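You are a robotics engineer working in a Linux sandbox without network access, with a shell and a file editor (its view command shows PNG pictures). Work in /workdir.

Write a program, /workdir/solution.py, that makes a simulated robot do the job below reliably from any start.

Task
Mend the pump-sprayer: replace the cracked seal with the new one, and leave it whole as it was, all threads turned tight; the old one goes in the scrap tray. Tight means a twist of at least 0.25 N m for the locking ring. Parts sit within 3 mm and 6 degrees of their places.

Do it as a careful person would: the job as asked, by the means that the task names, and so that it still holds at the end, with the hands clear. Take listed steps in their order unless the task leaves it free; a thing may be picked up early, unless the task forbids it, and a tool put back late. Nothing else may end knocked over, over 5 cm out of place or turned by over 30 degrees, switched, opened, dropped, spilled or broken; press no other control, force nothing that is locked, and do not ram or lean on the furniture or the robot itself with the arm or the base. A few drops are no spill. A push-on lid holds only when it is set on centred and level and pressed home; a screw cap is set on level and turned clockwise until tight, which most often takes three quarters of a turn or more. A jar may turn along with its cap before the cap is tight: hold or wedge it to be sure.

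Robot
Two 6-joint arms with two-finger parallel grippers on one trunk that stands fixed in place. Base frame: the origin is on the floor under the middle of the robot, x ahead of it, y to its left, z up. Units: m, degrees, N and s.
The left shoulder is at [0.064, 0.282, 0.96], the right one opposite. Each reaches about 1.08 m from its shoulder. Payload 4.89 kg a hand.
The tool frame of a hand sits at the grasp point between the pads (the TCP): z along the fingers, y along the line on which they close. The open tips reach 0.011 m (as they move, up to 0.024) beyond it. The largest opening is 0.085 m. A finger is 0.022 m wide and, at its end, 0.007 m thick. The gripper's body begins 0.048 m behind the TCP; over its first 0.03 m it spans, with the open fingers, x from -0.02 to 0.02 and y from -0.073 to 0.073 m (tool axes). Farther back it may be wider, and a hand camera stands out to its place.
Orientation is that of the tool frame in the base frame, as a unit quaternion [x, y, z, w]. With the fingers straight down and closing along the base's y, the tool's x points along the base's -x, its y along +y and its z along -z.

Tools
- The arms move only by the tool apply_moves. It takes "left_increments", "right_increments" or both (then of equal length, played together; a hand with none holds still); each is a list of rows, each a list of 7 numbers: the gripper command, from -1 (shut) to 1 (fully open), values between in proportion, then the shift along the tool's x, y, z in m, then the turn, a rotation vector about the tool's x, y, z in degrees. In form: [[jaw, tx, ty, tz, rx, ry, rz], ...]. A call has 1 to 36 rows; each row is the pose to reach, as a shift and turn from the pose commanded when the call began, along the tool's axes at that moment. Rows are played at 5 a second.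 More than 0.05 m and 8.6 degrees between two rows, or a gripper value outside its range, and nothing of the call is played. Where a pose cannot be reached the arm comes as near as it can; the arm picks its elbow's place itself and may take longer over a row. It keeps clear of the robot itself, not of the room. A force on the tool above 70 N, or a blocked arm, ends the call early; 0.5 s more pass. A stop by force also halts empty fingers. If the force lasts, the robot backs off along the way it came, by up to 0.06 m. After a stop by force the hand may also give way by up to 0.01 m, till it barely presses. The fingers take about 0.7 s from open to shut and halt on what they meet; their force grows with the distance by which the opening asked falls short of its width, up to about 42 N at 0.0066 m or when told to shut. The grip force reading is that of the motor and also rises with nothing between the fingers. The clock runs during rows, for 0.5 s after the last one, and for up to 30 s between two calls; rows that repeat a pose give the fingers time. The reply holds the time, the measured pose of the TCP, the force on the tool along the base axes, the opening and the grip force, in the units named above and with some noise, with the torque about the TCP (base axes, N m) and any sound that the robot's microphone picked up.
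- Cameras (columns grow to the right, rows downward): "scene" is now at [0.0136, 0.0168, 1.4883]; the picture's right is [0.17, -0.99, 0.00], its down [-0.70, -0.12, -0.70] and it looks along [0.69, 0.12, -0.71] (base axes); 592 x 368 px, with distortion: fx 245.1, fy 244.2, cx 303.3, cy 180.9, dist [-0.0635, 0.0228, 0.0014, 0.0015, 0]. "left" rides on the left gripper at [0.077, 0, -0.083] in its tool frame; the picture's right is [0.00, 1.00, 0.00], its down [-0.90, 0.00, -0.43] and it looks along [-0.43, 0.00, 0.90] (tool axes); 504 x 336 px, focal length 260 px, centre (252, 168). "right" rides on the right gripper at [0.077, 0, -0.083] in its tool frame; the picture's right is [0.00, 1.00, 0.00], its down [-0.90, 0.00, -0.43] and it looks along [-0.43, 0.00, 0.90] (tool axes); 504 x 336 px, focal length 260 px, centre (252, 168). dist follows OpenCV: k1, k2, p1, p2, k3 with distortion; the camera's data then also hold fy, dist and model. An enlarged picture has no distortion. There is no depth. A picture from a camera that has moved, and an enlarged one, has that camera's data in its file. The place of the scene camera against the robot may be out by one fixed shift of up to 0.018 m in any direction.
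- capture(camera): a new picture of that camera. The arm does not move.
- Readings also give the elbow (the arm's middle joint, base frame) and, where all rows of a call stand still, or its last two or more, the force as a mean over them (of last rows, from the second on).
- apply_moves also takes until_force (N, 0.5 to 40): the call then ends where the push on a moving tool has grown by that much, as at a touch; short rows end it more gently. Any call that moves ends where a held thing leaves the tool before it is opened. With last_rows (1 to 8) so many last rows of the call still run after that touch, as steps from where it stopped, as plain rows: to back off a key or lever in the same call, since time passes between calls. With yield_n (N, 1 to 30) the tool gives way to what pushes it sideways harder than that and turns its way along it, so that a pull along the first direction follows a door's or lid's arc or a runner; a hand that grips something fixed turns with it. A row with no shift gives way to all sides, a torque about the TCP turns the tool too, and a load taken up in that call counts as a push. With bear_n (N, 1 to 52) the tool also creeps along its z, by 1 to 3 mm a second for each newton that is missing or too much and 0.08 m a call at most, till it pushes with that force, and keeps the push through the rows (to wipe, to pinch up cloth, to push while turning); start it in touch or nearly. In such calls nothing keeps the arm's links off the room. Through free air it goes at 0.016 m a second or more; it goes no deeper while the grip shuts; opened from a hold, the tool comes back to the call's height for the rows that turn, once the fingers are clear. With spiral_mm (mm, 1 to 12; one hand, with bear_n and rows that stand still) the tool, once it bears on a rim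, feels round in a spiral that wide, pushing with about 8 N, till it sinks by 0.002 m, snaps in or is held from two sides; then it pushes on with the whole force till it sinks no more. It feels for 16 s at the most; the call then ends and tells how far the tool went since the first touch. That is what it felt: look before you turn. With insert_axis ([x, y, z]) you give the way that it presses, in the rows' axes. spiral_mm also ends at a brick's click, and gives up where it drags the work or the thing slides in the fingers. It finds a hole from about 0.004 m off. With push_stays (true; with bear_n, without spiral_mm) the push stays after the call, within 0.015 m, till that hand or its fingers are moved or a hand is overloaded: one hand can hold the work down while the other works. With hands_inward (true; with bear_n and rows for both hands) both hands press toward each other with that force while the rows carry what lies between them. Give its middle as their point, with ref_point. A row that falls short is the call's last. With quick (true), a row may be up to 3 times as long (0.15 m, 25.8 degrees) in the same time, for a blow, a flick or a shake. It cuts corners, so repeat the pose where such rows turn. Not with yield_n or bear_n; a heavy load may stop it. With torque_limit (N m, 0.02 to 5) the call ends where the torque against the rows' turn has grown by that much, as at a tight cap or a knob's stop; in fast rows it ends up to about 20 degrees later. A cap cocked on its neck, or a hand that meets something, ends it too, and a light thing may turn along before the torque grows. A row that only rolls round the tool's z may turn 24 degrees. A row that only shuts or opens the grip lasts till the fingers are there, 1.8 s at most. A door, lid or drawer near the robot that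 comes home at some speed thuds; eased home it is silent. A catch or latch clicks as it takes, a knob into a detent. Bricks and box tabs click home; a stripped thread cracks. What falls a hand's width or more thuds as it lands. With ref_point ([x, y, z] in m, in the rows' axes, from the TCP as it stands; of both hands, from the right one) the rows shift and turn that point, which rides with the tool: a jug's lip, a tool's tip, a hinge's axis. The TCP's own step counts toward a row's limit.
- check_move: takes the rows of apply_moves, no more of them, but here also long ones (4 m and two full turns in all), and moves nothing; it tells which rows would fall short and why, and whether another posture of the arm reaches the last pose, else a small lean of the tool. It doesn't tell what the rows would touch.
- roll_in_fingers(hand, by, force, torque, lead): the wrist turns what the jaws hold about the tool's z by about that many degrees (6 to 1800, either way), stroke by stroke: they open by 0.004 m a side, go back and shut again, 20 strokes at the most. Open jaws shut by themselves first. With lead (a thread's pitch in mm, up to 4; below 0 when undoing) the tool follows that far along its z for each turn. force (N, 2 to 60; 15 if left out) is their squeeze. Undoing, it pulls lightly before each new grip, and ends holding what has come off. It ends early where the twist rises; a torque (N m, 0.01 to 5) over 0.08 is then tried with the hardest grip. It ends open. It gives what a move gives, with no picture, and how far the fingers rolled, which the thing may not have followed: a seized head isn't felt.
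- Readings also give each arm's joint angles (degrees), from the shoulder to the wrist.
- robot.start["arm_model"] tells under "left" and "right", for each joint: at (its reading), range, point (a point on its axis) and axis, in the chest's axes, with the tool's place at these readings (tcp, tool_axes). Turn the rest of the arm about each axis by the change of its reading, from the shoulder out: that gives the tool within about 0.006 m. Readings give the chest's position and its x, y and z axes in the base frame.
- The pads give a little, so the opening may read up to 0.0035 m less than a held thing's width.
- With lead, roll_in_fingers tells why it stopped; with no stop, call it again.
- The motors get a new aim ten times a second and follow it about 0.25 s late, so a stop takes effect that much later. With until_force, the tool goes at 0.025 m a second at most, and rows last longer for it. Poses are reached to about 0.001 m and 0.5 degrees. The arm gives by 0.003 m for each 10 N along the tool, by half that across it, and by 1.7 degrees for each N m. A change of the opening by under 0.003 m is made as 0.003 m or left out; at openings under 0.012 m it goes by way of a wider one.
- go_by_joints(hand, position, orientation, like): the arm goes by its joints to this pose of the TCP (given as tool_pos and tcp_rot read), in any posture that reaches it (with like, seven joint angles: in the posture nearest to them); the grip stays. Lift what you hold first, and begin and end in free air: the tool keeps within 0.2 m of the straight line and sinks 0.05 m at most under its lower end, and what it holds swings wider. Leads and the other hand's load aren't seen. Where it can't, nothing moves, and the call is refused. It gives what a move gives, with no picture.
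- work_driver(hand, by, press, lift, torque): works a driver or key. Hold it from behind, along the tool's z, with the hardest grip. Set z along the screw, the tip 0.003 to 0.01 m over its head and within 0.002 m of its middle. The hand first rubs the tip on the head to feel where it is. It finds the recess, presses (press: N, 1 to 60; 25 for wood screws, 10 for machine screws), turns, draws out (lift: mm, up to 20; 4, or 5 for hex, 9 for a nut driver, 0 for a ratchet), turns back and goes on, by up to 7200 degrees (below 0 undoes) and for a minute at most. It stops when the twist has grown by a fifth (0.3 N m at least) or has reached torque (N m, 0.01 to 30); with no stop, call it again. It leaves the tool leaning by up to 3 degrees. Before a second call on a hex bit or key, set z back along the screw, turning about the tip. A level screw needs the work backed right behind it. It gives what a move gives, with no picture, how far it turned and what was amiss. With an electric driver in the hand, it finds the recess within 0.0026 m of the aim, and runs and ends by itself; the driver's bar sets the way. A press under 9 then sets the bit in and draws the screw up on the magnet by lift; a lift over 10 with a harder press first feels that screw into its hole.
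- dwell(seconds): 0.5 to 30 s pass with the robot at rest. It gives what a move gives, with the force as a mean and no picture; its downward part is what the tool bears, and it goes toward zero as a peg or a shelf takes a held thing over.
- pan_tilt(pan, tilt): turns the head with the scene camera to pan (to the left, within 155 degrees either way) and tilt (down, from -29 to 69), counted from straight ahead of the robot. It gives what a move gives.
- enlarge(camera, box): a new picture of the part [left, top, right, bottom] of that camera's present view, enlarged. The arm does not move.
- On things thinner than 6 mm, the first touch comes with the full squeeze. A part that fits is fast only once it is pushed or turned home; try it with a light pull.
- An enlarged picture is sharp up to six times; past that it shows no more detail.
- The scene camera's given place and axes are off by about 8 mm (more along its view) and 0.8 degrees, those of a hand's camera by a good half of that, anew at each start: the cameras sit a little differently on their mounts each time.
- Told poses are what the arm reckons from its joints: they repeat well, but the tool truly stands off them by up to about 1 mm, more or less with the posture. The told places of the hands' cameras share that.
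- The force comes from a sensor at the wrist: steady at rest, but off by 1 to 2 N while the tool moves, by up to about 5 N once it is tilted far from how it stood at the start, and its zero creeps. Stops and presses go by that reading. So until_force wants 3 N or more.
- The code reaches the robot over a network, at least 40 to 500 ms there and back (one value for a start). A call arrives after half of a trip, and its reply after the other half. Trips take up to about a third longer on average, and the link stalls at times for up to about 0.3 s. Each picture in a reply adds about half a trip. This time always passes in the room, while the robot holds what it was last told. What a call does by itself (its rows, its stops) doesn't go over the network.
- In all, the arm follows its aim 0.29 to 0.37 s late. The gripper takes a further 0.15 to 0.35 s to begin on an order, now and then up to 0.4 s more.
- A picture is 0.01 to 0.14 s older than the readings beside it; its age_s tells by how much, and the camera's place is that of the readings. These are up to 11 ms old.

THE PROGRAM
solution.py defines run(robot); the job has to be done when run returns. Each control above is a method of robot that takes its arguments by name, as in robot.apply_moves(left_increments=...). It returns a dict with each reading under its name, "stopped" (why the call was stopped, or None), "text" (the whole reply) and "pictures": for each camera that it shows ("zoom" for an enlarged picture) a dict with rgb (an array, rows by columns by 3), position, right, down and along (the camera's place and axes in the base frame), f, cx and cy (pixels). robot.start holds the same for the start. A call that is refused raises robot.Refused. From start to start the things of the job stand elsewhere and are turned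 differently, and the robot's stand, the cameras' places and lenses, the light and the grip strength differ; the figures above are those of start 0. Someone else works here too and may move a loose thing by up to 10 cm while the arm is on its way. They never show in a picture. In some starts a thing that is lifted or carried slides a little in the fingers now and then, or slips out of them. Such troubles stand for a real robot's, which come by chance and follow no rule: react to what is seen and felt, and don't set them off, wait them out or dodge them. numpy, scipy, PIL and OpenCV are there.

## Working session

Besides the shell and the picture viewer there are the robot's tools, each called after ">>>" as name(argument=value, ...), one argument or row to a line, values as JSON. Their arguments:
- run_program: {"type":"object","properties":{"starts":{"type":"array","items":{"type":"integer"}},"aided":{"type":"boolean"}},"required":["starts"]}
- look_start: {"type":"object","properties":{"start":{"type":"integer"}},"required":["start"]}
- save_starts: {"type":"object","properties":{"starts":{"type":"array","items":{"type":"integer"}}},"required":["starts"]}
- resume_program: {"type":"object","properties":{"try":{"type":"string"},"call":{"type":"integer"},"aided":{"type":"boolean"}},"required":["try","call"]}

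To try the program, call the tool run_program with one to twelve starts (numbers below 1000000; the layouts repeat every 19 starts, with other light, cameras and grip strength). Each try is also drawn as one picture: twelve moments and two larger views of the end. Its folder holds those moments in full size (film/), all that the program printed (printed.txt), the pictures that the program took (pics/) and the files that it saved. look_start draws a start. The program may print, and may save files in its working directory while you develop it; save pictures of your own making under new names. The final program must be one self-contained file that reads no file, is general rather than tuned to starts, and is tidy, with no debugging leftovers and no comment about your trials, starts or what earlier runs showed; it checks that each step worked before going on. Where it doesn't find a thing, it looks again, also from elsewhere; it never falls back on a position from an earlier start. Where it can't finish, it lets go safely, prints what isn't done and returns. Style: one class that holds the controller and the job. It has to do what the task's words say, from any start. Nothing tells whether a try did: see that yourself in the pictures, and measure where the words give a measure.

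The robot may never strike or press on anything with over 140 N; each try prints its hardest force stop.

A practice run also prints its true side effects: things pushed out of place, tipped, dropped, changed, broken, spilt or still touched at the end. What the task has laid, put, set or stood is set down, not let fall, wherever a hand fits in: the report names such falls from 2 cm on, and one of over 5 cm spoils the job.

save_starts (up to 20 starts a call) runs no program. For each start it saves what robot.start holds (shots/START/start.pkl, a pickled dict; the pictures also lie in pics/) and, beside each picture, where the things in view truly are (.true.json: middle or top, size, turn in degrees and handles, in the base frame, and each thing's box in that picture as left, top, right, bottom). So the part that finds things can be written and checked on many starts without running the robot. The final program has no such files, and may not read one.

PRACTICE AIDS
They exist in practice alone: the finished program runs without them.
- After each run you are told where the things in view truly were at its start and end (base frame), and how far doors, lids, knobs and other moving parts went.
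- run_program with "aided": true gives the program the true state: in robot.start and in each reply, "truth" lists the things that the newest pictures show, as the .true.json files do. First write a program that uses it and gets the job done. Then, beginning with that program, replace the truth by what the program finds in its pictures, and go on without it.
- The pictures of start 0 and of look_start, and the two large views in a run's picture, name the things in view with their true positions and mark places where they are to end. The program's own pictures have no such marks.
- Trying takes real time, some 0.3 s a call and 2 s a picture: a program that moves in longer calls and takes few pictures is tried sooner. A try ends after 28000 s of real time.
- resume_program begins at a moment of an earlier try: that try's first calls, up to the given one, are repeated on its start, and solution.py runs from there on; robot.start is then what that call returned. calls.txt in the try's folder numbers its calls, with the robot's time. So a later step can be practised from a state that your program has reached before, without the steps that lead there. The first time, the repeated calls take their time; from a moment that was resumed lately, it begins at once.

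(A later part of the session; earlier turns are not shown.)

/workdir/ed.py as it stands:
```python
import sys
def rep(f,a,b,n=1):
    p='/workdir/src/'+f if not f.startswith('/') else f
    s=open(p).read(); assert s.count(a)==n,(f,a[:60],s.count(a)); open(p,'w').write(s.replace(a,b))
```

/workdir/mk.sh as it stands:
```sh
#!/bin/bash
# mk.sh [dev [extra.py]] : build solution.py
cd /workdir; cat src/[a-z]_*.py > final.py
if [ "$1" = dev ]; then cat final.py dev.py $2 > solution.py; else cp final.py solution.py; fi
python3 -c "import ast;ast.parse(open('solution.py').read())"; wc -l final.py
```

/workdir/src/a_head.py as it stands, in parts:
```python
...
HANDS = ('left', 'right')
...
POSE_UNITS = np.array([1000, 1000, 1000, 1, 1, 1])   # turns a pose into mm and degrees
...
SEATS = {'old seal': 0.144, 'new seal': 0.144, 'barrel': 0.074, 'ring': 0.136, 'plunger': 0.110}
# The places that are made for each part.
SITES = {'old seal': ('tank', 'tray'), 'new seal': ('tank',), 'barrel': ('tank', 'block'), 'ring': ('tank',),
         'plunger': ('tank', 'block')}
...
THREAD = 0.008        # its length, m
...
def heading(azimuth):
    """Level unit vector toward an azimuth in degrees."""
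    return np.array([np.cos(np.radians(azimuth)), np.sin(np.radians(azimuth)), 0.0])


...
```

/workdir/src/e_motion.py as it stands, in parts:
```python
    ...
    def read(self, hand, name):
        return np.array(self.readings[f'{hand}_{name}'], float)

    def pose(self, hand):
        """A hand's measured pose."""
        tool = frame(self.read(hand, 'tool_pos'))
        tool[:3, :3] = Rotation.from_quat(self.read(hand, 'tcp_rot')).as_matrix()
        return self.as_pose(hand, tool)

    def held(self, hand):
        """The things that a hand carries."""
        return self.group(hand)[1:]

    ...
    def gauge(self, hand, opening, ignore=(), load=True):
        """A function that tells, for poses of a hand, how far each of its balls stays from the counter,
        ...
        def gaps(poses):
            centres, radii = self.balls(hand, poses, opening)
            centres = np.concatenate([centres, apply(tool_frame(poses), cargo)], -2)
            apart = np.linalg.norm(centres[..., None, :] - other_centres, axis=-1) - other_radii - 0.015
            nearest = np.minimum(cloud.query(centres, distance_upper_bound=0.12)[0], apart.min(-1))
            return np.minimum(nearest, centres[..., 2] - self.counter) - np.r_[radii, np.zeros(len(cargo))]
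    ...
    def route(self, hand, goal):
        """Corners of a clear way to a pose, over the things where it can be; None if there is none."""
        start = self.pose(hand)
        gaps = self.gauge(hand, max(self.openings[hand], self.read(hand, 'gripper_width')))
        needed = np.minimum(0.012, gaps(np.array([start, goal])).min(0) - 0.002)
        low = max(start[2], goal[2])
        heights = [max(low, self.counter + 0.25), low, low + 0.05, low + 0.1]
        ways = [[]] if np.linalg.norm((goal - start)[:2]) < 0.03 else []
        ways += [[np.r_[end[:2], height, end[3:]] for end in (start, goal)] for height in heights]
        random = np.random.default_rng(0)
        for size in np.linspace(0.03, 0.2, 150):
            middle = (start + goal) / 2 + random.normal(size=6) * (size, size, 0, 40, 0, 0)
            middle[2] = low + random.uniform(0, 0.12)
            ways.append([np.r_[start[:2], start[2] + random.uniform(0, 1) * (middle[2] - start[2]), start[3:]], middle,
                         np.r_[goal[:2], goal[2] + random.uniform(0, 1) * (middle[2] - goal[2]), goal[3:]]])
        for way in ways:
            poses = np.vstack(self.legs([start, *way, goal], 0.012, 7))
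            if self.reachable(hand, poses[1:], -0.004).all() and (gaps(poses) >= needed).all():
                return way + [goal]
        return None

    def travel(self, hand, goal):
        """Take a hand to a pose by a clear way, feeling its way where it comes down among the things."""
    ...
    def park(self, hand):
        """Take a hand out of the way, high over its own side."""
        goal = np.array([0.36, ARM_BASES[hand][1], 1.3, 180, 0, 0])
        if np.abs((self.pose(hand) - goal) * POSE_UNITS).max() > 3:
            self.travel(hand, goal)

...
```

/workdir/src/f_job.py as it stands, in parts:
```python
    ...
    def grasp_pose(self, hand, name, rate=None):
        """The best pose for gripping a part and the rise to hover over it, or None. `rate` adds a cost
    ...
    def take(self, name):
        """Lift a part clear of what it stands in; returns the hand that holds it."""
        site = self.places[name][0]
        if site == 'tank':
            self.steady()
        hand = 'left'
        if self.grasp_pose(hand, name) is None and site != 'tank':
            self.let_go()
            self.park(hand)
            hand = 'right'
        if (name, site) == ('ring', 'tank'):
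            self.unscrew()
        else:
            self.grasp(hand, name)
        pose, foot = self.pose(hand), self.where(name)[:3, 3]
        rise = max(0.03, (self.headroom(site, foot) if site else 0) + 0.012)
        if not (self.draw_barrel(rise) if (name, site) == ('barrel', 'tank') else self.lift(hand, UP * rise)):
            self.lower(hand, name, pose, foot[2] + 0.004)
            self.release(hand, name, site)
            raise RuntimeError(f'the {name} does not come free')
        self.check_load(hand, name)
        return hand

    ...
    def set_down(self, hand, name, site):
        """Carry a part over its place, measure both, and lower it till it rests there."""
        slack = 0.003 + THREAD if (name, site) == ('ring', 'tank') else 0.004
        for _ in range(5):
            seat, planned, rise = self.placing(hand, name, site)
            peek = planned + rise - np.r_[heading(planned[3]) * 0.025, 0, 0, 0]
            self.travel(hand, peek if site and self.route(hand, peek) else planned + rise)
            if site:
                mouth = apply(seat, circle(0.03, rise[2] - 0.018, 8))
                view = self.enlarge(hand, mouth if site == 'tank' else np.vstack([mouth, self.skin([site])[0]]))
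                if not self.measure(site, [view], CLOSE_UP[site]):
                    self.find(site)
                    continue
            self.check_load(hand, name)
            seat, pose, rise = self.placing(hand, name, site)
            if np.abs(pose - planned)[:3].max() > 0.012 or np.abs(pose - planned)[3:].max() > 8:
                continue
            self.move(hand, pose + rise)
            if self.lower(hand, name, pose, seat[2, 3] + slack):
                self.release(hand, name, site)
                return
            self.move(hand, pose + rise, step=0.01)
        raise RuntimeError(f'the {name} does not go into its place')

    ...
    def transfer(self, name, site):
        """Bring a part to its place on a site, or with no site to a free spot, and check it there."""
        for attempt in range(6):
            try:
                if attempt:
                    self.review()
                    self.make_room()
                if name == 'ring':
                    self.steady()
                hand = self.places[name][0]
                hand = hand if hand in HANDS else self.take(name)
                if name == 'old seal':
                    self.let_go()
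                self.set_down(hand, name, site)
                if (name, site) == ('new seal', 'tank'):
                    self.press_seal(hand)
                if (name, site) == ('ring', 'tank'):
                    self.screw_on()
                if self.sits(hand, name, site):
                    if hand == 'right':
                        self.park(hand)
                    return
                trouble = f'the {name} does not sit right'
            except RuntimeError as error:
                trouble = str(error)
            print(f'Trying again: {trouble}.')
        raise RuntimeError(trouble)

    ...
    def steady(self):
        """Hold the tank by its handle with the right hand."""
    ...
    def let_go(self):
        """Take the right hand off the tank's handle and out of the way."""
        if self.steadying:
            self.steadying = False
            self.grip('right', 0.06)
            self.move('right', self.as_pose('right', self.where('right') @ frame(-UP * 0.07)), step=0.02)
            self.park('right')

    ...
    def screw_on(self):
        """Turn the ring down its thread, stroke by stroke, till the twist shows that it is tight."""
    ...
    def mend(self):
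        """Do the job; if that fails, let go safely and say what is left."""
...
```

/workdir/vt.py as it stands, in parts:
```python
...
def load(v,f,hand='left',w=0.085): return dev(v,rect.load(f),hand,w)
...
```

View /workdir/runs/049_start239/film.png

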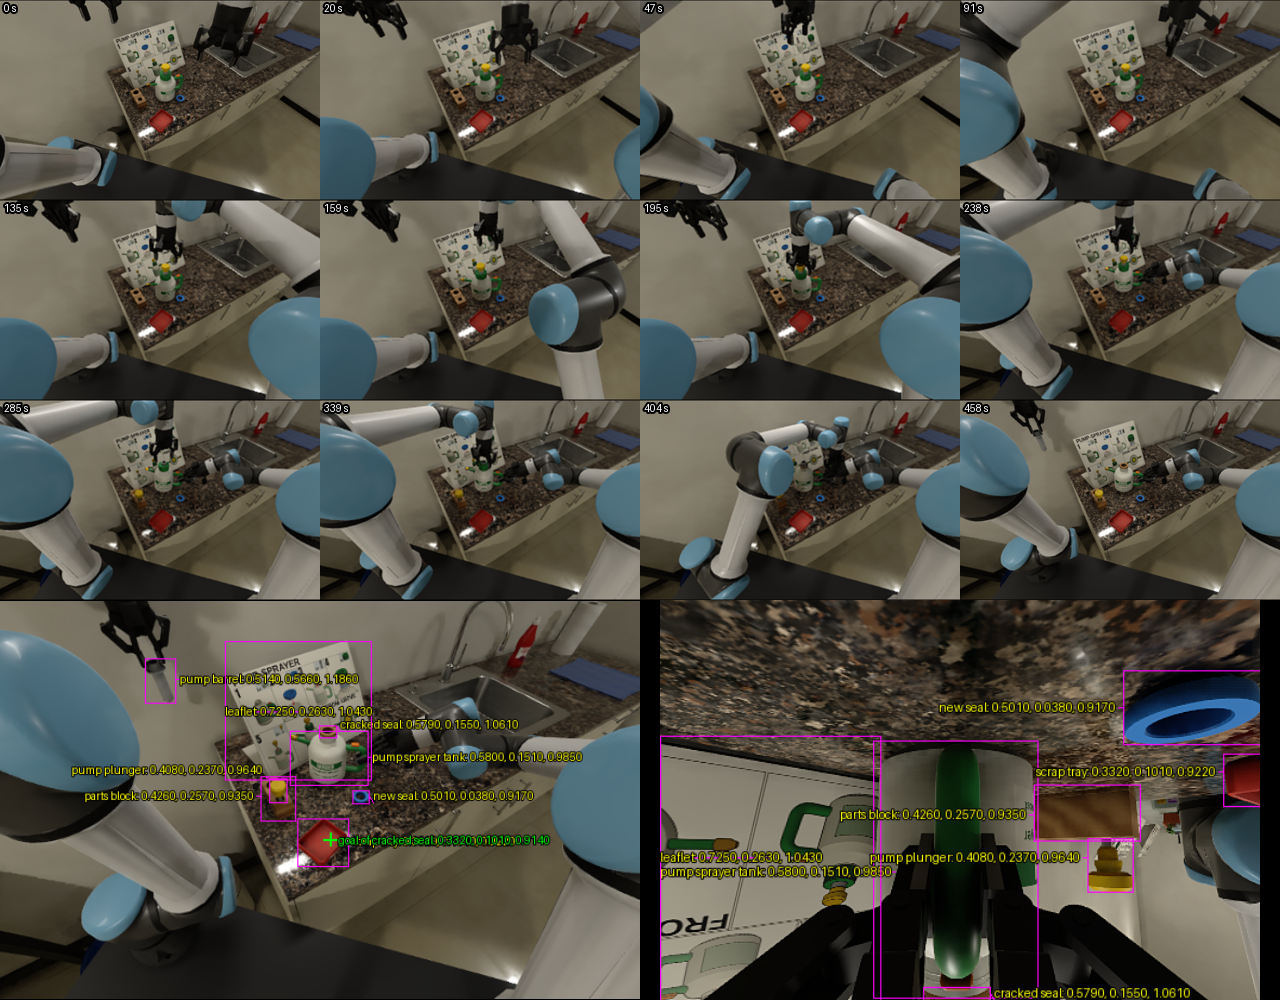

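```bash
cd /workdir && cat > tmp/p.py <<'EOF'
from ed import rep
rep('e_motion.py','''        needed = np.minimum(0.012, gaps(np.array([start, goal])).min(0) - 0.002)
        low = max''','''        ends = gaps(np.array([start, goal]))
        if ends[1].min() < 0:
            return None
        needed = np.minimum(0.012, ends.min(0) - 0.002)
        low = max''')
rep('e_motion.py','''        for size in np.linspace(0.03, 0.2, 150):
            middle = (start + goal) / 2 + random.normal(size=6) * (size, size, 0, 40, 0, 0)
            middle[2] = low + random.uniform(0, 0.12)
''','''        for detour in np.linspace(0, 0.1, 150):
            middle = (start + goal) / 2 + np.r_[heading(random.uniform(0, 360)) * detour, random.normal(0, 40), 0, 0]
            middle[2] = low + random.uniform(0, 0.12)
''')
rep('f_job.py','''            self.travel(hand, peek if site and self.route(hand, peek) else planned + rise)
''','''            roomy = site and self.gauge(hand, self.read(hand, 'gripper_width'))(peek).min() > 0.008
            self.travel(hand, peek if roomy and self.route(hand, peek) else planned + rise)
''')
rep('f_job.py','''        slack = 0.003 + THREAD if (name, site) == ('ring', 'tank') else 0.004
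''','''        slack = 0.004 + (PROUD.get(name, 0) if site == 'tank' else 0)
''')
rep('a_head.py','''# The places that are made for each part.
''','''# How far above its seat a part is let go, to be screwed or pressed the rest of the way.
PROUD = {'ring': 0.007, 'new seal': 0.003}
# The places that are made for each part.
''')
rep('f_job.py','''        if site == 'tank':
            self.steady()
        hand = 'left'
        if self.grasp_pose(hand, name) is None and site != 'tank':
            self.let_go()
            self.park(hand)
''','''        if site == 'tank':
            self.steady()
        else:
            self.let_go()
        hand = 'left'
        if self.grasp_pose(hand, name) is None and site != 'tank':
            self.park(hand)
''')
rep('f_job.py','''                if name == 'ring':
                    self.steady()
                hand = self.places[name][0]
                hand = hand if hand in HANDS else self.take(name)
                if name == 'old seal':
                    self.let_go()
                self.set_down(hand, name, site)
''','''                hand = self.places[name][0]
                hand = hand if hand in HANDS else self.take(name)
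                if name == 'old seal':
                    self.let_go()
                if (name, hand) == ('ring', 'left'):
                    self.steady()
                self.set_down(hand, name, site)
''')
rep('f_job.py','''                    self.screw_on()
                if self.sits''','''                    self.screw_on()
                    hand = 'left'
                if self.sits''')
EOF
PYTHONPATH=. python3 tmp/p.py && ./mk.sh dev && cat > tmp/m3.py <<'EOF'
import sys; sys.path.insert(0,'.')
from mock import *
class M(Mock):
    def route(s,h,g):
        r=super().route(h,g)
        if r is None: print('  NOROUTE',h,s.pose(h)*POSE_UNITS,g*POSE_UNITS,s.held(h), 'goalgap %.0f'%(1000*s.gauge(h,s.openings[h])(g).min()))
        elif len(r)==4: print('  detour',h,s.pose(h)*POSE_UNITS,r[1]*POSE_UNITS,g*POSE_UNITS,s.held(h))
        return r
for f in sys.argv[1:]:
    print(f); m=M(pickle.load(open(f,'rb')),False); m.mend()
EOF
time python3 tmp/m3.py runs/03[47]*/state_0*_make_room.pkl runs/048*/state_0*_make_room.pkl 2>&1 | grep -v "has its new" | cut -c1-220
```

```text
1533 final.py
runs/034_start193/state_033_make_room.pkl
  detour right [ 359.4 -419.6 1300.7  179.9   -0.1    0.3] [ 489.4 -237.1 1305.6  174.6   -0.1    0.2] [ 619.5  -54.6 1151.8  180.     0.     0. ] []
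  detour right [ 549.9 -171.3 1027.8  270.    55.     0. ] [ 454.9 -295.7 1304.9  219.7   27.5    0. ] [ 360. -420. 1300.  180.    0.    0.] []
  detour left [407.8  40.8 986.1 211.5   0.   -0. ] [ 520.2  -28.  1105.5  307.4    0.    -0. ] [ 650.6 -105.9  980.6  257.4    0.     0. ] []
  detour right [ 619.5  -54.6 1149.6  285.     0.     0. ] [ 489.7 -237.3 1304.9  227.2    0.     0. ] [ 360. -420. 1300.  180.    0.    0.] []
runs/034_start204/state_046_make_room.pkl
  detour left [ 575.7  -10.4 1159.9  172.     0.     0. ] [ 467.9  204.8 1304.9  170.7    0.     0. ] [ 360.  420. 1300.  180.    0.    0.] []
runs/034_start205/state_033_make_room.pkl
  detour right [ 360.9 -420.1 1299.3  180.3   -0.2   -0.2] [ 528.3 -192.3 1394.9  195.    -0.1   -0.1] [ 687.    23.5 1152.9  175.3    0.     0. ] []
  detour left [ 360.  420. 1300.  180.    0.    0.] [ 508.4  244.3 1365.   155.9    0.     0. ] [ 655.    65.  1160.7  175.3    0.     0. ] []
  detour left [ 655.    65.  1123.7  304.3    0.     0. ] [ 707.5   42.5 1128.6  304.4    0.     0. ] [760.   20.  963.7 315.    0.    0. ] ['ring']
  detour left [760.   20.  977.7 315.    0.    0. ] [ 707.5   42.5 1147.6  307.4    0.     0. ] [ 655.    65.  1142.7  310.3    0.     0. ] []
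  detour left [703.8 -76.8 966.4 257.7   0.    0. ] [ 683.6    5.9 1114.6  248.7    0.     0. ] [ 663.4   88.5 1109.7  250.3    0.     0. ] ['new seal']
  detour left [703.8 -76.8 966.4 257.7   0.    0. ] [ 683.6    5.9 1114.6  248.7    0.     0. ] [ 663.4   88.5 1109.7  250.3    0.     0. ] ['new seal']
  detour left [ 655.    65.  1141.7  235.3    0.    -0. ] [ 707.5   42.5 1146.6  269.9    0.    -0. ] [760.   20.  978.7 315.    0.    0. ] []
  detour left [760.   20.  963.7 315.    0.    0. ] [ 700.3   53.8 1187.7  290.9    0.     0. ] [ 638.8   84.1 1122.7  310.3    0.     0. ] ['ring']
  detour left [760.   20.  963.7 315.    0.    0. ] [ 700.3   53.8 1187.7  290.9    0.     0. ] [ 638.8   84.1 1122.7  310.3    0.     0. ] ['ring']
  detour left [ 655.    65.  1159.7  190.3    0.    -0. ] [ 507.5  242.5 1304.9  179.9    0.    -0. ] [ 360.  420. 1300.  180.    0.    0.] []
  detour right [ 360. -420. 1300.  180.    0.    0.] [ 511.8 -171.5 1395.6  194.9    0.     0. ] [ 655.    65.  1149.7  175.3    0.     0. ] []
  detour right [ 687.    23.5 1149.7  295.3    0.     0. ] [ 523.5 -198.3 1304.9  232.4    0.     0. ] [ 360. -420. 1300.  180.    0.    0.] []
runs/034_start209/state_033_make_room.pkl
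  detour right [ 360.2 -419.7 1298.5  180.3    0.     0. ] [ 496.8 -174.9 1394.1  197.4    0.    -0. ] [ 624.8   57.9 1152.   180.1    0.    -0. ] []
  detour left [ 360.  420. 1300.  180.    0.    0.] [ 515.9  244.3 1365.   158.3    0.    -0. ] [ 670.    65.  1160.6  180.1    0.    -0. ] []
  NOROUTE right [ 360. -420. 1300.  180.    0.    0.] [ 712.   -90.8 1027.8  285.1   55.     0. ] [] goalgap 8
Trying again: there is no clear way for the right hand.
  NOROUTE right [ 360. -420. 1300.  180.    0.    0.] [ 712.   -90.8 1027.8  285.1   55.     0. ] [] goalgap 8
Trying again: there is no clear way for the right hand.
  NOROUTE right [ 360. -420. 1300.  180.    0.    0.] [ 712.   -90.8 1027.8  285.1   55.     0. ] [] goalgap 8
Trying again: there is no clear way for the right hand.
  NOROUTE right [ 360. -420. 1300.  180.    0.    0.] [ 712.   -90.8 1027.8  285.1   55.     0. ] [] goalgap 8
Trying again: there is no clear way for the right hand.
  NOROUTE right [ 360. -420. 1300.  180.    0.    0.] [ 712.   -90.8 1027.8  285.1   55.     0. ] [] goalgap 8
Trying again: there is no clear way for the right hand.
  NOROUTE right [ 360. -420. 1300.  180.    0.    0.] [ 712.   -90.8 1027.8  285.1   55.     0. ] [] goalgap 8
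Trying again: there is no clear way for the right hand.
Stopped: there is no clear way for the right hand. Not done: ring to the tank, plunger to the tank.
  detour left [595.  -55.  977.6 225.    0.   -0. ] [ 477.5  182.5 1304.9  197.2    0.    -0. ] [ 360.  420. 1300.  180.    0.    0.] []
runs/034_start221/state_033_make_room.pkl
  detour right [ 360.4 -420.6 1299.3  180.1   -0.1   -0. ] [ 571.1 -233.9 1394.9  200.8    4.9   -0. ] [ 773.2  -59.2 1152.5  187.1   10.    -0. ] []
  detour left [ 360.  420. 1300.  180.    0.    0.] [ 530.9  259.3 1365.   161.8    0.    -0. ] [ 700.    95.  1160.3  187.1    0.    -0. ] []
  detour left [ 700.    95.  1159.3  187.1    0.     0. ] [ 530.   257.5 1304.9  178.3    0.     0. ] [ 360.  420. 1300.  180.    0.    0.] []
  detour right [ 360. -420. 1300.  180.    0.    0.] [ 533.  -156.7 1395.6  200.7    5.    -0. ] [ 697.2   94.7 1149.1  187.1   10.    -0. ] []
  detour right [ 773.2  -58.5 1149.3  172.1   10.    -0. ] [ 566.6 -239.2 1304.9  170.8    5.    -0. ] [ 360. -420. 1300.  180.    0.    0.] []
runs/034_start222/state_033_make_room.pkl
  detour right [ 360.1 -419.8 1299.   180.1    0.1   -0.1] [ 590.6 -274.6 1394.6  198.2    5.1   -0.1] [ 812.4 -141.3 1152.4  181.9   10.    -0. ] []
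  detour left [ 360.  420. 1300.  180.    0.    0.] [ 463.4  169.3 1365.   159.2    0.    -0. ] [ 565.   -85.  1160.9  181.9    0.    -0. ] []
  detour right [ 682.8 -195.3 1028.1  316.9   55.     0. ] [ 521.4 -307.6 1304.9  243.2   27.5    0. ] [ 360. -420. 1300.  180.    0.    0.] []
  detour left [ 740.  -130.7  965.9  259.1  -10.     0. ] [ 655.6  -94.3 1114.6  252.7  -10.    -0. ] [ 571.3  -57.9 1109.7  256.9  -10.    -0. ] ['new seal']
  detour left [ 740.  -130.7  965.9  259.1  -10.     0. ] [ 655.6  -94.3 1114.6  252.7  -10.    -0. ] [ 571.3  -57.9 1109.7  256.9  -10.    -0. ] ['new seal']
  detour right [ 360. -420. 1300.  180.    0.    0.] [ 525.7 -301.7 1395.6  265.6   27.5    0. ] [ 682.8 -195.3 1028.1  316.9   55.     0. ] []
  detour right [ 682.8 -195.3 1028.1  316.9   55.     0. ] [ 521.4 -307.6 1304.9  243.2   27.5    0. ] [ 360. -420. 1300.  180.    0.    0.] []
  detour left [ 565.   -85.  1159.9  166.9    0.     0. ] [ 462.5  167.5 1304.9  168.2    0.     0. ] [ 360.  420. 1300.  180.    0.    0.] []
  detour right [ 812.6 -142.  1149.9  196.9   10.    -0. ] [ 586.3 -281.  1304.9  183.2    5.    -0. ] [ 360. -420. 1300.  180.    0.    0.] []
runs/034_start224/state_033_make_room.pkl
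  detour right [ 360.9 -420.2 1301.1  180.1    0.2    0.1] [ 528.3 -192.4 1396.7  194.9    0.1    0.1] [ 687.1   23.4 1153.   175.3    0.     0. ] []
  detour left [ 360.  420. 1300.  180.    0.    0.] [ 508.4  244.3 1365.   155.9    0.     0. ] [ 655.    65.  1161.6  175.3    0.     0. ] []
  detour left [ 655.    65.  1124.6  304.3    0.     0. ] [ 707.5   42.5 1129.5  304.4    0.     0. ] [760.   20.  964.6 315.    0.    0. ] ['ring']
  detour left [760.   20.  978.6 315.    0.    0. ] [ 707.5   42.5 1148.5  307.4    0.     0. ] [ 655.    65.  1143.6  310.3    0.     0. ] []
  detour left [703.8 -77.2 966.6 264.    0.    0. ] [ 680.4    6.4 1115.5  259.4    0.     0. ] [ 657.1   89.9 1110.6  265.3    0.     0. ] ['new seal']
  detour left [703.8 -77.2 966.6 264.    0.    0. ] [ 680.4    6.4 1115.5  259.4    0.     0. ] [ 657.1   89.9 1110.6  265.3    0.     0. ] ['new seal']
  detour left [ 655.    65.  1142.6  235.3    0.    -0. ] [ 707.5   42.5 1147.5  269.9    0.    -0. ] [760.   20.  979.6 315.    0.    0. ] []
  detour left [760.   20.  964.6 315.    0.    0. ] [ 700.3   53.8 1188.6  290.9    0.     0. ] [ 638.8   84.1 1123.6  310.3    0.     0. ] ['ring']
  detour left [760.   20.  964.6 315.    0.    0. ] [ 700.3   53.8 1188.6  290.9    0.     0. ] [ 638.8   84.1 1123.6  310.3    0.     0. ] ['ring']
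  detour left [ 655.    65.  1160.6  190.3    0.    -0. ] [ 507.5  242.5 1304.9  179.9    0.    -0. ] [ 360.  420. 1300.  180.    0.    0.] []
  detour right [ 360. -420. 1300.  180.    0.    0.] [ 511.8 -171.5 1395.6  194.8    0.     0. ] [ 655.    65.  1150.6  175.3    0.     0. ] []
  detour right [ 687.1   23.4 1150.6  295.3    0.     0. ] [ 523.5 -198.3 1304.9  232.4    0.     0. ] [ 360. -420. 1300.  180.    0.    0.] []
runs/034_start227/state_033_make_room.pkl
  detour right [ 360.7 -420.8 1298.6  180.1    0.2    0. ] [ 518.9 -211.6 1394.2  195.2    0.1    0. ] [ 668.4  -14.4 1151.6  175.9    0.     0. ] []
  detour left [ 360.  420. 1300.  180.    0.    0.] [ 504.3  211.  1395.6  195.2    0.     0. ] [ 640.   -10.  1160.3  175.9    0.     0. ] []
  detour left [ 640.   -10.  1159.3  175.9    0.     0. ] [ 500.   205.  1304.9  172.7    0.     0. ] [ 360.  420. 1300.  180.    0.    0.] []
  detour right [ 360. -420. 1300.  180.    0.    0.] [ 500.9 -213.2 1365.   156.2    0.     0. ] [ 640.   -10.  1149.3  175.9    0.     0. ] []
  detour right [ 668.4  -14.4 1149.3  175.9    0.     0. ] [ 514.2 -217.2 1304.9  172.7    0.     0. ] [ 360. -420. 1300.  180.    0.    0.] []
runs/037_start228/state_033_make_room.pkl
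  detour right [ 361.  -420.7 1300.   180.1    0.1    0. ] [ 497.5 -175.3 1395.6  197.3    0.1    0. ] [ 625.4   58.2 1151.6  180.1    0.    -0. ] []
  detour left [ 360.  420. 1300.  180.    0.    0.] [ 515.9  244.3 1365.   158.3    0.    -0. ] [ 670.    65.  1160.5  180.1    0.    -0. ] []
  NOROUTE right [ 360. -420. 1300.  180.    0.    0.] [ 712.1  -90.8 1027.7  285.1   55.     0. ] [] goalgap 8
Trying again: there is no clear way for the right hand.
  NOROUTE right [ 360. -420. 1300.  180.    0.    0.] [ 712.1  -90.8 1027.7  285.1   55.     0. ] [] goalgap 8
Trying again: there is no clear way for the right hand.
  NOROUTE right [ 360. -420. 1300.  180.    0.    0.] [ 712.1  -90.8 1027.7  285.1   55.     0. ] [] goalgap 8
Trying again: there is no clear way for the right hand.
  NOROUTE right [ 360. -420. 1300.  180.    0.    0.] [ 712.1  -90.8 1027.7  285.1   55.     0. ] [] goalgap 8
Trying again: there is no clear way for the right hand.
  NOROUTE right [ 360. -420. 1300.  180.    0.    0.] [ 712.1  -90.8 1027.7  285.1   55.     0. ] [] goalgap 8
Trying again: there is no clear way for the right hand.
  NOROUTE right [ 360. -420. 1300.  180.    0.    0.] [ 712.1  -90.8 1027.7  285.1   55.     0. ] [] goalgap 8
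Trying again: there is no clear way for the right hand.
Stopped: there is no clear way for the right hand. Not done: ring to the tank, plunger to the tank.
  detour left [595.  -55.  977.5 225.    0.   -0. ] [ 477.5  182.5 1304.9  197.2    0.    -0. ] [ 360.  420. 1300.  180.    0.    0.] []
runs/037_start229/state_033_make_room.pkl
  detour right [ 359.8 -419.4 1299.4  179.7   -0.1   -0.3] [ 519.9 -236.8 1364.4  161.1   -0.1   -0.2] [ 678.1  -57.9 1152.1  186.1    0.    -0. ] []
  detour left [ 360.  420. 1300.  180.    0.    0.] [ 504.3  211.  1395.6  200.2    0.     0. ] [ 640.   -10.  1160.5  186.1    0.     0. ] []
  detour right [ 698.1 -160.5 1027.7  291.1   55.     0. ] [ 529.  -290.3 1304.9  230.3   27.5    0. ] [ 360. -420. 1300.  180.    0.    0.] []
  detour right [ 360. -420. 1300.  180.    0.    0.] [ 529.  -290.3 1304.9  230.3   27.5    0. ] [ 698.1 -160.5 1027.7  291.1   55.     0. ] []
  detour right [ 698.1 -160.5 1027.7  291.1   55.     0. ] [ 529.  -290.3 1304.9  230.3   27.5    0. ] [ 360. -420. 1300.  180.    0.    0.] []
  detour left [ 640.   -10.  1159.5  186.1    0.    -0. ] [ 500.   205.  1304.9  177.8    0.    -0. ] [ 360.  420. 1300.  180.    0.    0.] []
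  detour right [ 360. -420. 1300.  180.    0.    0.] [ 500.9 -213.2 1365.   161.3    0.     0. ] [ 640.   -10.  1149.5  186.1    0.     0. ] []
  detour right [ 678.1  -57.9 1149.5  186.1    0.    -0. ] [ 519.1 -238.9 1304.9  177.8    0.    -0. ] [ 360. -420. 1300.  180.    0.    0.] []
runs/037_start230/state_033_make_room.pkl
  detour right [ 360.  -419.8 1300.2  180.2    0.1    0.3] [ 511.9 -201.4 1395.8  197.5    0.1    0.2] [ 655.1    5.  1152.3  180.4    0.     0. ] []
  detour left [ 360.  420. 1300.  180.    0.    0.] [ 515.9  236.8 1365.   158.4    0.    -0. ] [ 670.    50.  1161.   180.4    0.    -0. ] []
  detour left [ 670.    50.  1160.   180.4    0.    -0. ] [ 515.   235.  1304.9  174.9    0.    -0. ] [ 360.  420. 1300.  180.    0.    0.] []
  detour right [ 360. -420. 1300.  180.    0.    0.] [ 519.3 -179.  1395.6  197.4    0.    -0. ] [ 670.    50.  1150.   180.4    0.    -0. ] []
  detour right [ 655.1    5.  1150.   255.4    0.    -0. ] [ 507.6 -207.5 1304.9  212.4    0.    -0. ] [ 360. -420. 1300.  180.    0.    0.] []
runs/037_start232/state_033_make_room.pkl
  detour right [ 359.6 -419.6 1299.4  180.2    0.2    0. ] [ 544.  -222.5 1364.4  184.3    5.1    0. ] [ 726.6  -29.  1151.3  232.    10.    -0. ] []
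  detour left [ 360.  420. 1300.  180.    0.    0.] [ 528.5  253.8 1316.2  175.1    0.    -0. ] [ 700.    95.  1160.9  187.     0.    -0. ] []
  detour right [ 760.3  -54.6 1028.1  292.    55.     0. ] [ 560.2 -237.3 1304.9  230.7   27.5    0. ] [ 360. -420. 1300.  180.    0.    0.] []
  detour left [ 702.7 -100.1  965.9  247.     0.     0. ] [ 706.2    8.9 1114.8  241.7    0.     0. ] [ 709.8  118.  1109.9  247.     0.     0. ] ['new seal']
  detour left [ 702.7 -100.1  965.9  247.     0.     0. ] [ 706.2    8.9 1114.8  241.7    0.     0. ] [ 709.8  118.  1109.9  247.     0.     0. ] ['new seal']
  detour right [ 360. -420. 1300.  180.    0.    0.] [ 561.1 -235.5 1365.   214.2   27.5    0. ] [ 760.3  -54.6 1028.1  292.    55.     0. ] []
  detour right [ 760.3  -54.6 1028.1  292.    55.     0. ] [ 560.2 -237.3 1304.9  230.7   27.5    0. ] [ 360. -420. 1300.  180.    0.    0.] []
  detour left [ 700.    95.  1159.9  187.     0.    -0. ] [ 530.   257.5 1304.9  178.2    0.    -0. ] [ 360.  420. 1300.  180.    0.    0.] []
  detour right [ 360. -420. 1300.  180.    0.    0.] [ 532.9 -156.7 1395.6  200.7    5.    -0. ] [ 697.2   94.7 1149.7  187.    10.    -0. ] []
  detour right [ 726.6  -29.  1149.9  232.    10.    -0. ] [ 543.3 -224.5 1304.9  200.7    5.    -0. ] [ 360. -420. 1300.  180.    0.    0.] []
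runs/037_start236/state_033_make_room.pkl
  detour right [ 359.3 -419.5 1298.   179.9    0.1   -0.1] [ 480.  -193.1 1363.   159.2    0.1   -0.1] [ 598.9   29.7 1151.   182.     0.     0. ] []
  detour right [ 695.6  -56.8 1027.6  302.    55.     0. ] [ 527.8 -238.4 1304.9  235.7   27.5    0. ] [ 360. -420. 1300.  180.    0.    0.] []
  detour right [ 360. -420. 1300.  180.    0.    0.] [ 528.7 -236.6 1365.   219.2   27.5    0. ] [ 695.6  -56.8 1027.6  302.    55.     0. ] []
  detour right [ 695.6  -56.8 1027.6  302.    55.     0. ] [ 527.8 -238.4 1304.9  235.7   27.5    0. ] [ 360. -420. 1300.  180.    0.    0.] []
  detour right [ 360. -420. 1300.  180.    0.    0.] [ 489.3 -164.  1395.6  198.2    0.    -0. ] [ 610.    80.  1149.4  182.     0.    -0. ] []
  detour right [ 598.9   29.7 1149.4  197.     0.    -0. ] [ 479.5 -195.1 1304.9  183.2    0.    -0. ] [ 360. -420. 1300.  180.    0.    0.] []
runs/037_start237/state_033_make_room.pkl
  detour right [ 360.4 -420.  1299.7  180.1   -0.1   -0.1] [ 524.5 -298.2 1304.6  174.2   -0.1   -0.1] [ 688.7 -176.4 1152.1  178.9    0.     0. ] []
< truncated lines 126-187 >
....4    0.    -0. ] [ 507.5  242.5 1304.9  179.9    0.    -0. ] [ 360.  420. 1300.  180.    0.    0.] []
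  detour right [ 360. -420. 1300.  180.    0.    0.] [ 511.8 -171.5 1395.6  194.9    0.     0. ] [ 655.    65.  1149.7  175.4    0.     0. ] []
  detour right [ 687.2   23.2 1149.7  295.4    0.     0. ] [ 523.6 -198.4 1304.9  232.4    0.     0. ] [ 360. -420. 1300.  180.    0.    0.] []
runs/048_start205/state_047_make_room.pkl
  detour left [ 359.9  420.  1298.6  180.     0.1   -0.2] [ 508.8  244.4 1363.6  155.8    0.1   -0.1] [ 655.9   65.2 1162.9  175.1    0.     0. ] []
  detour left [ 655.9   65.2 1125.9  304.1    0.     0. ] [ 708.    42.6 1130.8  304.3    0.     0. ] [760.   20.  963.7 315.    0.    0. ] ['ring']
  detour left [760.   20.  977.7 315.    0.    0. ] [ 708.    42.6 1149.8  307.3    0.     0. ] [ 655.9   65.2 1144.9  310.1    0.     0. ] []
  detour left [703.8 -77.  966.5 266.5   0.   -0. ] [ 681.     6.6 1114.6  260.5    0.    -0. ] [ 658.1   90.1 1109.7  265.1    0.    -0. ] ['new seal']
  detour left [703.8 -77.  966.5 266.5   0.   -0. ] [ 681.     6.6 1114.6  260.5    0.    -0. ] [ 658.1   90.1 1109.7  265.1    0.    -0. ] ['new seal']
  detour left [ 655.9   65.2 1141.7  235.1    0.    -0. ] [ 708.    42.6 1146.6  269.8    0.    -0. ] [760.   20.  978.7 315.    0.    0. ] []
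  detour left [760.   20.  963.7 315.    0.    0. ] [ 700.8   53.9 1187.7  290.8    0.     0. ] [ 639.8   84.3 1122.7  310.1    0.     0. ] ['ring']
  detour left [760.   20.  963.7 315.    0.    0. ] [ 700.8   53.9 1187.7  290.8    0.     0. ] [ 639.8   84.3 1122.7  310.1    0.     0. ] ['ring']
  detour left [ 655.9   65.2 1159.7  190.1    0.    -0. ] [ 508.   242.6 1304.9  179.8    0.    -0. ] [ 360.  420. 1300.  180.    0.    0.] []
runs/048_start222/state_033_make_room.pkl
  detour right [ 359.7 -419.5 1298.6  180.     0.1   -0.3] [ 590.5 -274.3 1394.2  197.4    5.1   -0.2] [ 812.6 -141.1 1152.2  180.4   10.     0. ] []
  detour left [ 360.  420. 1300.  180.    0.    0.] [ 463.4  169.3 1365.   158.4    0.    -0. ] [ 565.   -85.  1160.7  180.4    0.    -0. ] []
  detour right [ 679.9 -198.3 1027.9  315.4   55.     0. ] [ 519.9 -309.1 1304.9  242.4   27.5    0. ] [ 360. -420. 1300.  180.    0.    0.] []
  detour left [ 740.4 -130.7  965.5  250.1  -10.     0. ] [ 656.2  -94.4 1114.4  247.5  -10.     0. ] [ 572.   -58.1 1109.5  255.4  -10.     0. ] ['new seal']
  detour left [ 740.4 -130.7  965.5  250.1  -10.     0. ] [ 656.2  -94.4 1114.4  247.5  -10.     0. ] [ 572.   -58.1 1109.5  255.4  -10.     0. ] ['new seal']
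  detour right [ 360. -420. 1300.  180.    0.    0.] [ 518.2 -304.8 1406.7  221.5   27.5    0. ] [ 679.9 -198.3 1027.9  315.4   55.     0. ] []
  detour right [ 679.9 -198.3 1027.9  315.4   55.     0. ] [ 519.9 -309.1 1304.9  242.4   27.5    0. ] [ 360. -420. 1300.  180.    0.    0.] []
  detour left [ 565.   -85.  1159.7  165.4    0.     0. ] [ 462.5  167.5 1304.9  167.4    0.     0. ] [ 360.  420. 1300.  180.    0.    0.] []
  detour right [ 812.7 -141.8 1149.7  195.4   10.    -0. ] [ 586.4 -280.9 1304.9  182.4    5.    -0. ] [ 360. -420. 1300.  180.    0.    0.] []
runs/048_start222/state_061_make_room.pkl
  detour right [ 360.6 -420.2 1300.4  180.    -0.1    0. ] [ 518.8 -304.9 1407.1  221.7   27.4   -0. ] [ 680.4 -198.4 1028.8  315.7   55.    -0. ] []
  detour left [ 359.2  420.2 1298.7  180.     0.     0.2] [ 463.   169.1 1363.7  158.6    0.     0.1] [ 565.   -85.7 1161.6  180.7    0.    -0. ] []
  detour right [ 680.4 -198.4 1028.8  315.7   55.    -0. ] [ 520.2 -309.2 1304.9  242.6   27.5   -0. ] [ 360. -420. 1300.  180.    0.    0.] []
  detour left [ 739.9 -131.   965.5  253.9  -10.     0. ] [ 655.9  -94.9 1114.4  249.5  -10.     0. ] [ 571.9  -58.8 1109.5  255.7  -10.     0. ] ['new seal']
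  detour left [ 739.9 -131.   965.5  253.9  -10.     0. ] [ 655.9  -94.9 1114.4  249.5  -10.     0. ] [ 571.9  -58.8 1109.5  255.7  -10.     0. ] ['new seal']
  detour right [ 360. -420. 1300.  180.    0.    0.] [ 518.5 -304.8 1406.7  221.7   27.5   -0. ] [ 680.4 -198.4 1028.8  315.7   55.    -0. ] []
  detour right [ 680.4 -198.4 1028.8  315.7   55.    -0. ] [ 520.2 -309.2 1304.9  242.6   27.5   -0. ] [ 360. -420. 1300.  180.    0.    0.] []
  detour left [ 565.   -85.7 1159.7  165.7    0.     0. ] [ 462.5  167.2 1304.9  167.6    0.     0. ] [ 360.  420. 1300.  180.    0.    0.] []
runs/048_start224/state_033_make_room.pkl
  detour right [ 361.5 -420.3 1299.4  180.1    0.1    0. ] [ 528.6 -192.5 1395.   194.8    0.1    0. ] [ 687.    23.3 1153.2  175.1    0.     0. ] []
  detour left [ 360.  420. 1300.  180.    0.    0.] [ 508.4  244.3 1365.   155.8    0.     0. ] [ 655.    65.  1161.6  175.1    0.     0. ] []
  detour left [ 655.    65.  1124.6  304.1    0.     0. ] [ 707.5   42.5 1129.5  304.3    0.     0. ] [760.   20.  964.6 315.    0.    0. ] ['ring']
  detour left [760.   20.  978.6 315.    0.    0. ] [ 707.5   42.5 1148.5  307.3    0.     0. ] [ 655.    65.  1143.6  310.1    0.     0. ] []
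  detour left [703.8 -77.3 966.6 263.6   0.    0. ] [ 680.5    6.3 1115.5  259.1    0.     0. ] [ 657.1   89.9 1110.6  265.1    0.     0. ] ['new seal']
  detour left [703.8 -77.3 966.6 263.6   0.    0. ] [ 680.5    6.3 1115.5  259.1    0.     0. ] [ 657.1   89.9 1110.6  265.1    0.     0. ] ['new seal']
  detour left [ 655.    65.  1142.6  235.1    0.    -0. ] [ 707.5   42.5 1147.5  269.8    0.    -0. ] [760.   20.  979.6 315.    0.    0. ] []
  detour left [760.   20.  964.6 315.    0.    0. ] [ 700.4   53.9 1188.6  290.8    0.     0. ] [ 638.9   84.1 1123.6  310.1    0.     0. ] ['ring']
  detour left [760.   20.  964.6 315.    0.    0. ] [ 700.4   53.9 1188.6  290.8    0.     0. ] [ 638.9   84.1 1123.6  310.1    0.     0. ] ['ring']
  detour left [ 655.    65.  1160.6  190.1    0.     0. ] [ 507.5  242.5 1304.9  179.8    0.     0. ] [ 360.  420. 1300.  180.    0.    0.] []
  detour right [ 360. -420. 1300.  180.    0.    0.] [ 511.8 -171.5 1395.6  194.8    0.     0. ] [ 655.    65.  1150.6  175.1    0.     0. ] []
  detour right [ 687.    23.3 1150.6  295.1    0.     0. ] [ 523.5 -198.4 1304.9  232.3    0.     0. ] [ 360. -420. 1300.  180.    0.    0.] []
runs/048_start224/state_047_make_room.pkl
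  detour left [ 358.2  420.2 1298.1  179.9    0.2    0.2] [ 508.1  245.3 1363.1  155.7    0.1    0.1] [ 656.1   66.8 1163.3  175.1    0.     0. ] []
  detour left [ 656.1   66.8 1126.3  304.1    0.     0. ] [ 708.1   43.4 1131.3  304.3    0.     0. ] [760.   20.  964.6 315.    0.    0. ] ['ring']
  detour left [760.   20.  978.6 315.    0.    0. ] [ 708.1   43.4 1150.3  307.3    0.     0. ] [ 656.1   66.8 1145.3  310.1    0.     0. ] []
  detour left [703.8 -77.3 966.6 263.6   0.    0. ] [ 681.     7.2 1115.5  259.1    0.     0. ] [ 658.3   91.7 1110.6  265.1    0.     0. ] ['new seal']
  detour left [703.8 -77.3 966.6 263.6   0.    0. ] [ 681.     7.2 1115.5  259.1    0.     0. ] [ 658.3   91.7 1110.6  265.1    0.     0. ] ['new seal']
  detour left [ 656.1   66.8 1142.6  235.1    0.    -0. ] [ 708.1   43.4 1147.5  269.8    0.    -0. ] [760.   20.  979.6 315.    0.    0. ] []
  detour left [760.   20.  964.6 315.    0.    0. ] [ 700.9   54.8 1188.6  290.8    0.     0. ] [ 640.    85.9 1123.6  310.1    0.     0. ] ['ring']
  detour left [760.   20.  964.6 315.    0.    0. ] [ 700.9   54.8 1188.6  290.8    0.     0. ] [ 640.    85.9 1123.6  310.1    0.     0. ] ['ring']
  detour left [ 656.1   66.8 1160.6  190.1    0.    -0. ] [ 508.1  243.4 1304.9  179.8    0.    -0. ] [ 360.  420. 1300.  180.    0.    0.] []
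runs/048_start229/state_033_make_room.pkl
  detour right [ 359.7 -419.6 1299.4  180.    -0.1   -0.5] [ 519.9 -236.8 1364.4  161.4   -0.1   -0.2] [ 678.3  -57.7 1151.8  186.3    0.     0. ] []
  detour left [ 360.  420. 1300.  180.    0.    0.] [ 504.3  211.  1395.6  200.3    0.    -0. ] [ 640.   -10.  1160.7  186.3    0.    -0. ] []
  detour right [ 698.6 -160.3 1027.9  291.3   55.     0. ] [ 529.3 -290.2 1304.9  230.4   27.5    0. ] [ 360. -420. 1300.  180.    0.    0.] []
  detour right [ 360. -420. 1300.  180.    0.    0.] [ 529.3 -290.2 1304.9  230.4   27.5    0. ] [ 698.6 -160.3 1027.9  291.3   55.     0. ] []
  detour right [ 698.6 -160.3 1027.9  291.3   55.     0. ] [ 529.3 -290.2 1304.9  230.4   27.5    0. ] [ 360. -420. 1300.  180.    0.    0.] []
  detour left [ 640.   -10.  1159.7  186.3    0.     0. ] [ 500.   205.  1304.9  177.9    0.     0. ] [ 360.  420. 1300.  180.    0.    0.] []
  detour right [ 360. -420. 1300.  180.    0.    0.] [ 500.9 -213.2 1365.   161.4    0.    -0. ] [ 640.   -10.  1149.7  186.3    0.    -0. ] []
  detour right [ 678.3  -57.7 1149.7  186.3    0.    -0. ] [ 519.1 -238.8 1304.9  177.9    0.    -0. ] [ 360. -420. 1300.  180.    0.    0.] []
runs/048_start229/state_048_make_room.pkl
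  detour left [ 358.4  420.7 1298.1  180.1    0.1    0.3] [ 503.7  211.6 1393.7  200.5    0.1    0.2] [ 640.3   -9.5 1163.   186.4    0.    -0. ] []
  detour right [ 699.3 -159.7 1030.2  291.4   55.    -0. ] [ 529.7 -289.8 1304.9  230.4   27.5   -0. ] [ 360. -420. 1300.  180.    0.    0.] []
  detour right [ 360. -420. 1300.  180.    0.    0.] [ 529.7 -289.8 1304.9  230.4   27.5   -0. ] [ 699.3 -159.7 1030.2  291.4   55.    -0. ] []
  detour right [ 699.3 -159.7 1030.2  291.4   55.    -0. ] [ 529.7 -289.8 1304.9  230.4   27.5   -0. ] [ 360. -420. 1300.  180.    0.    0.] []
  detour left [ 640.3   -9.5 1159.7  186.4    0.    -0. ] [ 500.2  205.3 1304.9  177.9    0.    -0. ] [ 360.  420. 1300.  180.    0.    0.] []
runs/048_start239/state_033_make_room.pkl
  detour right [ 361.8 -419.8 1300.6  180.5   -0.     0.2] [ 437.9 -143.9 1365.6  157.3   -0.     0.1] [ 512.3  128.4 1152.6  177.7    0.     0. ] []
  detour right [ 670.1   -2.8 1028.3  297.7   55.     0. ] [ 515.1 -211.4 1304.9  233.6   27.5    0. ] [ 360. -420. 1300.  180.    0.    0.] []
  detour right [ 360. -420. 1300.  180.    0.    0.] [ 515.1 -211.4 1304.9  233.6   27.5    0. ] [ 670.1   -2.8 1028.3  297.7   55.     0. ] []
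  detour right [ 670.1   -2.8 1028.3  297.7   55.     0. ] [ 515.1 -211.4 1304.9  233.6   27.5    0. ] [ 360. -420. 1300.  180.    0.    0.] []
  detour right [ 360. -420. 1300.  180.    0.    0.] [ 481.8 -134.  1395.6  196.1    0.     0. ] [ 595.   140.  1150.1  177.7    0.     0. ] []
  detour right [ 512.3  128.4 1150.1  192.7    0.    -0. ] [ 436.1 -145.8 1304.9  181.1    0.    -0. ] [ 360. -420. 1300.  180.    0.    0.] []
runs/048_start239/state_068_make_room.pkl
  detour right [ 360. -420. 1300.  180.    0.    0.] [ 483.2 -206.7 1395.6  245.6   27.5   -0. ] [ 597.7   -5.3 1029.4  276.8   55.    -0. ] []
runs/048_start240/state_033_make_room.pkl
  detour right [ 360.  -419.5 1300.   179.9   -0.3    0.2] [ 571.2 -232.9 1395.6  194.6    4.8    0.1] [ 773.7  -58.3 1152.1  174.9   10.     0. ] []
  detour left [ 360.  420. 1300.  180.    0.    0.] [ 528.5  253.8 1316.2  169.1    0.     0. ] [ 700.    95.  1160.7  174.9    0.     0. ] []
  detour left [ 700.    95.  1159.7  189.9    0.    -0. ] [ 530.   257.5 1304.9  179.7    0.    -0. ] [ 360.  420. 1300.  180.    0.    0.] []
  detour right [ 360. -420. 1300.  180.    0.    0.] [ 532.9 -156.4 1395.6  194.7    5.     0. ] [ 697.2   95.2 1149.5  174.9   10.     0. ] []
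  detour right [ 773.9  -57.6 1149.7  159.9   10.     0. ] [ 567.  -238.8 1304.9  164.7    5.     0. ] [ 360. -420. 1300.  180.    0.    0.] []
runs/048_start240/state_047_make_room.pkl
  detour left [ 358.3  419.  1298.8  180.2    0.     0. ] [ 528.2  253.4 1315.   169.     0.     0. ] [ 701.1   95.3 1162.9  174.4    0.     0. ] []
  detour left [ 701.1   95.3 1159.7  189.4    0.    -0. ] [ 530.5  257.6 1304.9  179.4    0.    -0. ] [ 360.  420. 1300.  180.    0.    0.] []
runs/048_start243/state_033_make_room.pkl
  detour right [ 359.  -419.6 1299.2  180.     0.2    0.1] [ 527.4 -192.2 1394.8  194.7    0.1    0.1] [ 687.2   23.2 1153.1  175.     0.     0. ] []
  detour left [ 360.  420. 1300.  180.    0.    0.] [ 508.4  244.3 1365.   155.7    0.     0. ] [ 655.    65.  1161.5  175.     0.     0. ] []
  detour left [ 655.    65.  1124.5  304.     0.     0. ] [ 707.5   42.5 1129.4  304.2    0.     0. ] [760.   20.  964.5 315.    0.    0. ] ['ring']
  detour left [760.   20.  978.5 315.    0.    0. ] [ 707.5   42.5 1148.4  307.2    0.     0. ] [ 655.    65.  1143.5  310.     0.     0. ] []
  detour left [703.  -77.  966.9 267.    0.    0. ] [ 680.1    6.5 1115.4  260.7    0.     0. ] [ 657.2   89.9 1110.5  265.     0.     0. ] ['new seal']
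  detour left [703.  -77.  966.9 267.    0.    0. ] [ 680.1    6.5 1115.4  260.7    0.     0. ] [ 657.2   89.9 1110.5  265.     0.     0. ] ['new seal']
  detour left [ 655.    65.  1142.5  235.     0.    -0. ] [ 707.5   42.5 1147.4  269.7    0.    -0. ] [760.   20.  979.5 315.    0.    0. ] []
  detour left [760.   20.  964.5 315.    0.    0. ] [ 700.4   53.9 1188.5  290.7    0.     0. ] [ 638.9   84.2 1123.5  310.     0.     0. ] ['ring']
  detour left [760.   20.  964.5 315.    0.    0. ] [ 700.4   53.9 1188.5  290.7    0.     0. ] [ 638.9   84.2 1123.5  310.     0.     0. ] ['ring']
  detour left [ 655.    65.  1160.5  190.     0.     0. ] [ 507.5  242.5 1304.9  179.7    0.     0. ] [ 360.  420. 1300.  180.    0.    0.] []
  detour right [ 360. -420. 1300.  180.    0.    0.] [ 511.8 -171.5 1395.6  194.7    0.     0. ] [ 655.    65.  1150.5  175.     0.     0. ] []
  detour right [ 687.2   23.2 1150.5  295.     0.     0. ] [ 523.6 -198.4 1304.9  232.2    0.     0. ] [ 360. -420. 1300.  180.    0.    0.] []
runs/048_start243/state_047_make_room.pkl
  detour left [ 357.4  418.9 1298.   180.1    0.3    0.1] [ 507.2  243.7 1363.   156.     0.2    0.1] [ 655.2   64.8 1162.4  175.3    0.     0. ] []
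  detour left [ 655.2   64.8 1125.4  304.3    0.     0. ] [ 707.6   42.4 1130.3  304.4    0.     0. ] [760.   20.  964.5 315.    0.    0. ] ['ring']
  detour left [760.   20.  978.5 315.    0.    0. ] [ 707.6   42.4 1149.3  307.4    0.     0. ] [ 655.2   64.8 1144.4  310.3    0.     0. ] []
  detour left [703.  -77.  966.9 267.    0.    0. ] [ 680.1    6.4 1115.4  260.9    0.     0. ] [ 657.2   89.7 1110.5  265.3    0.     0. ] ['new seal']
  detour left [703.  -77.  966.9 267.    0.    0. ] [ 680.1    6.4 1115.4  260.9    0.     0. ] [ 657.2   89.7 1110.5  265.3    0.     0. ] ['new seal']
  detour left [ 655.2   64.8 1142.5  235.3    0.    -0. ] [ 707.6   42.4 1147.4  269.9    0.    -0. ] [760.   20.  979.5 315.    0.    0. ] []
  detour left [760.   20.  964.5 315.    0.    0. ] [ 700.4   53.7 1188.5  290.9    0.     0. ] [ 639.    83.9 1123.5  310.3    0.     0. ] ['ring']
  detour left [760.   20.  964.5 315.    0.    0. ] [ 700.4   53.7 1188.5  290.9    0.     0. ] [ 639.    83.9 1123.5  310.3    0.     0. ] ['ring']
  detour left [ 655.2   64.8 1160.5  190.3    0.    -0. ] [ 507.6  242.4 1304.9  179.9    0.    -0. ] [ 360.  420. 1300.  180.    0.    0.] []
real	2m59.288s
user	2m53.551s
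sys	0m1.624s
```

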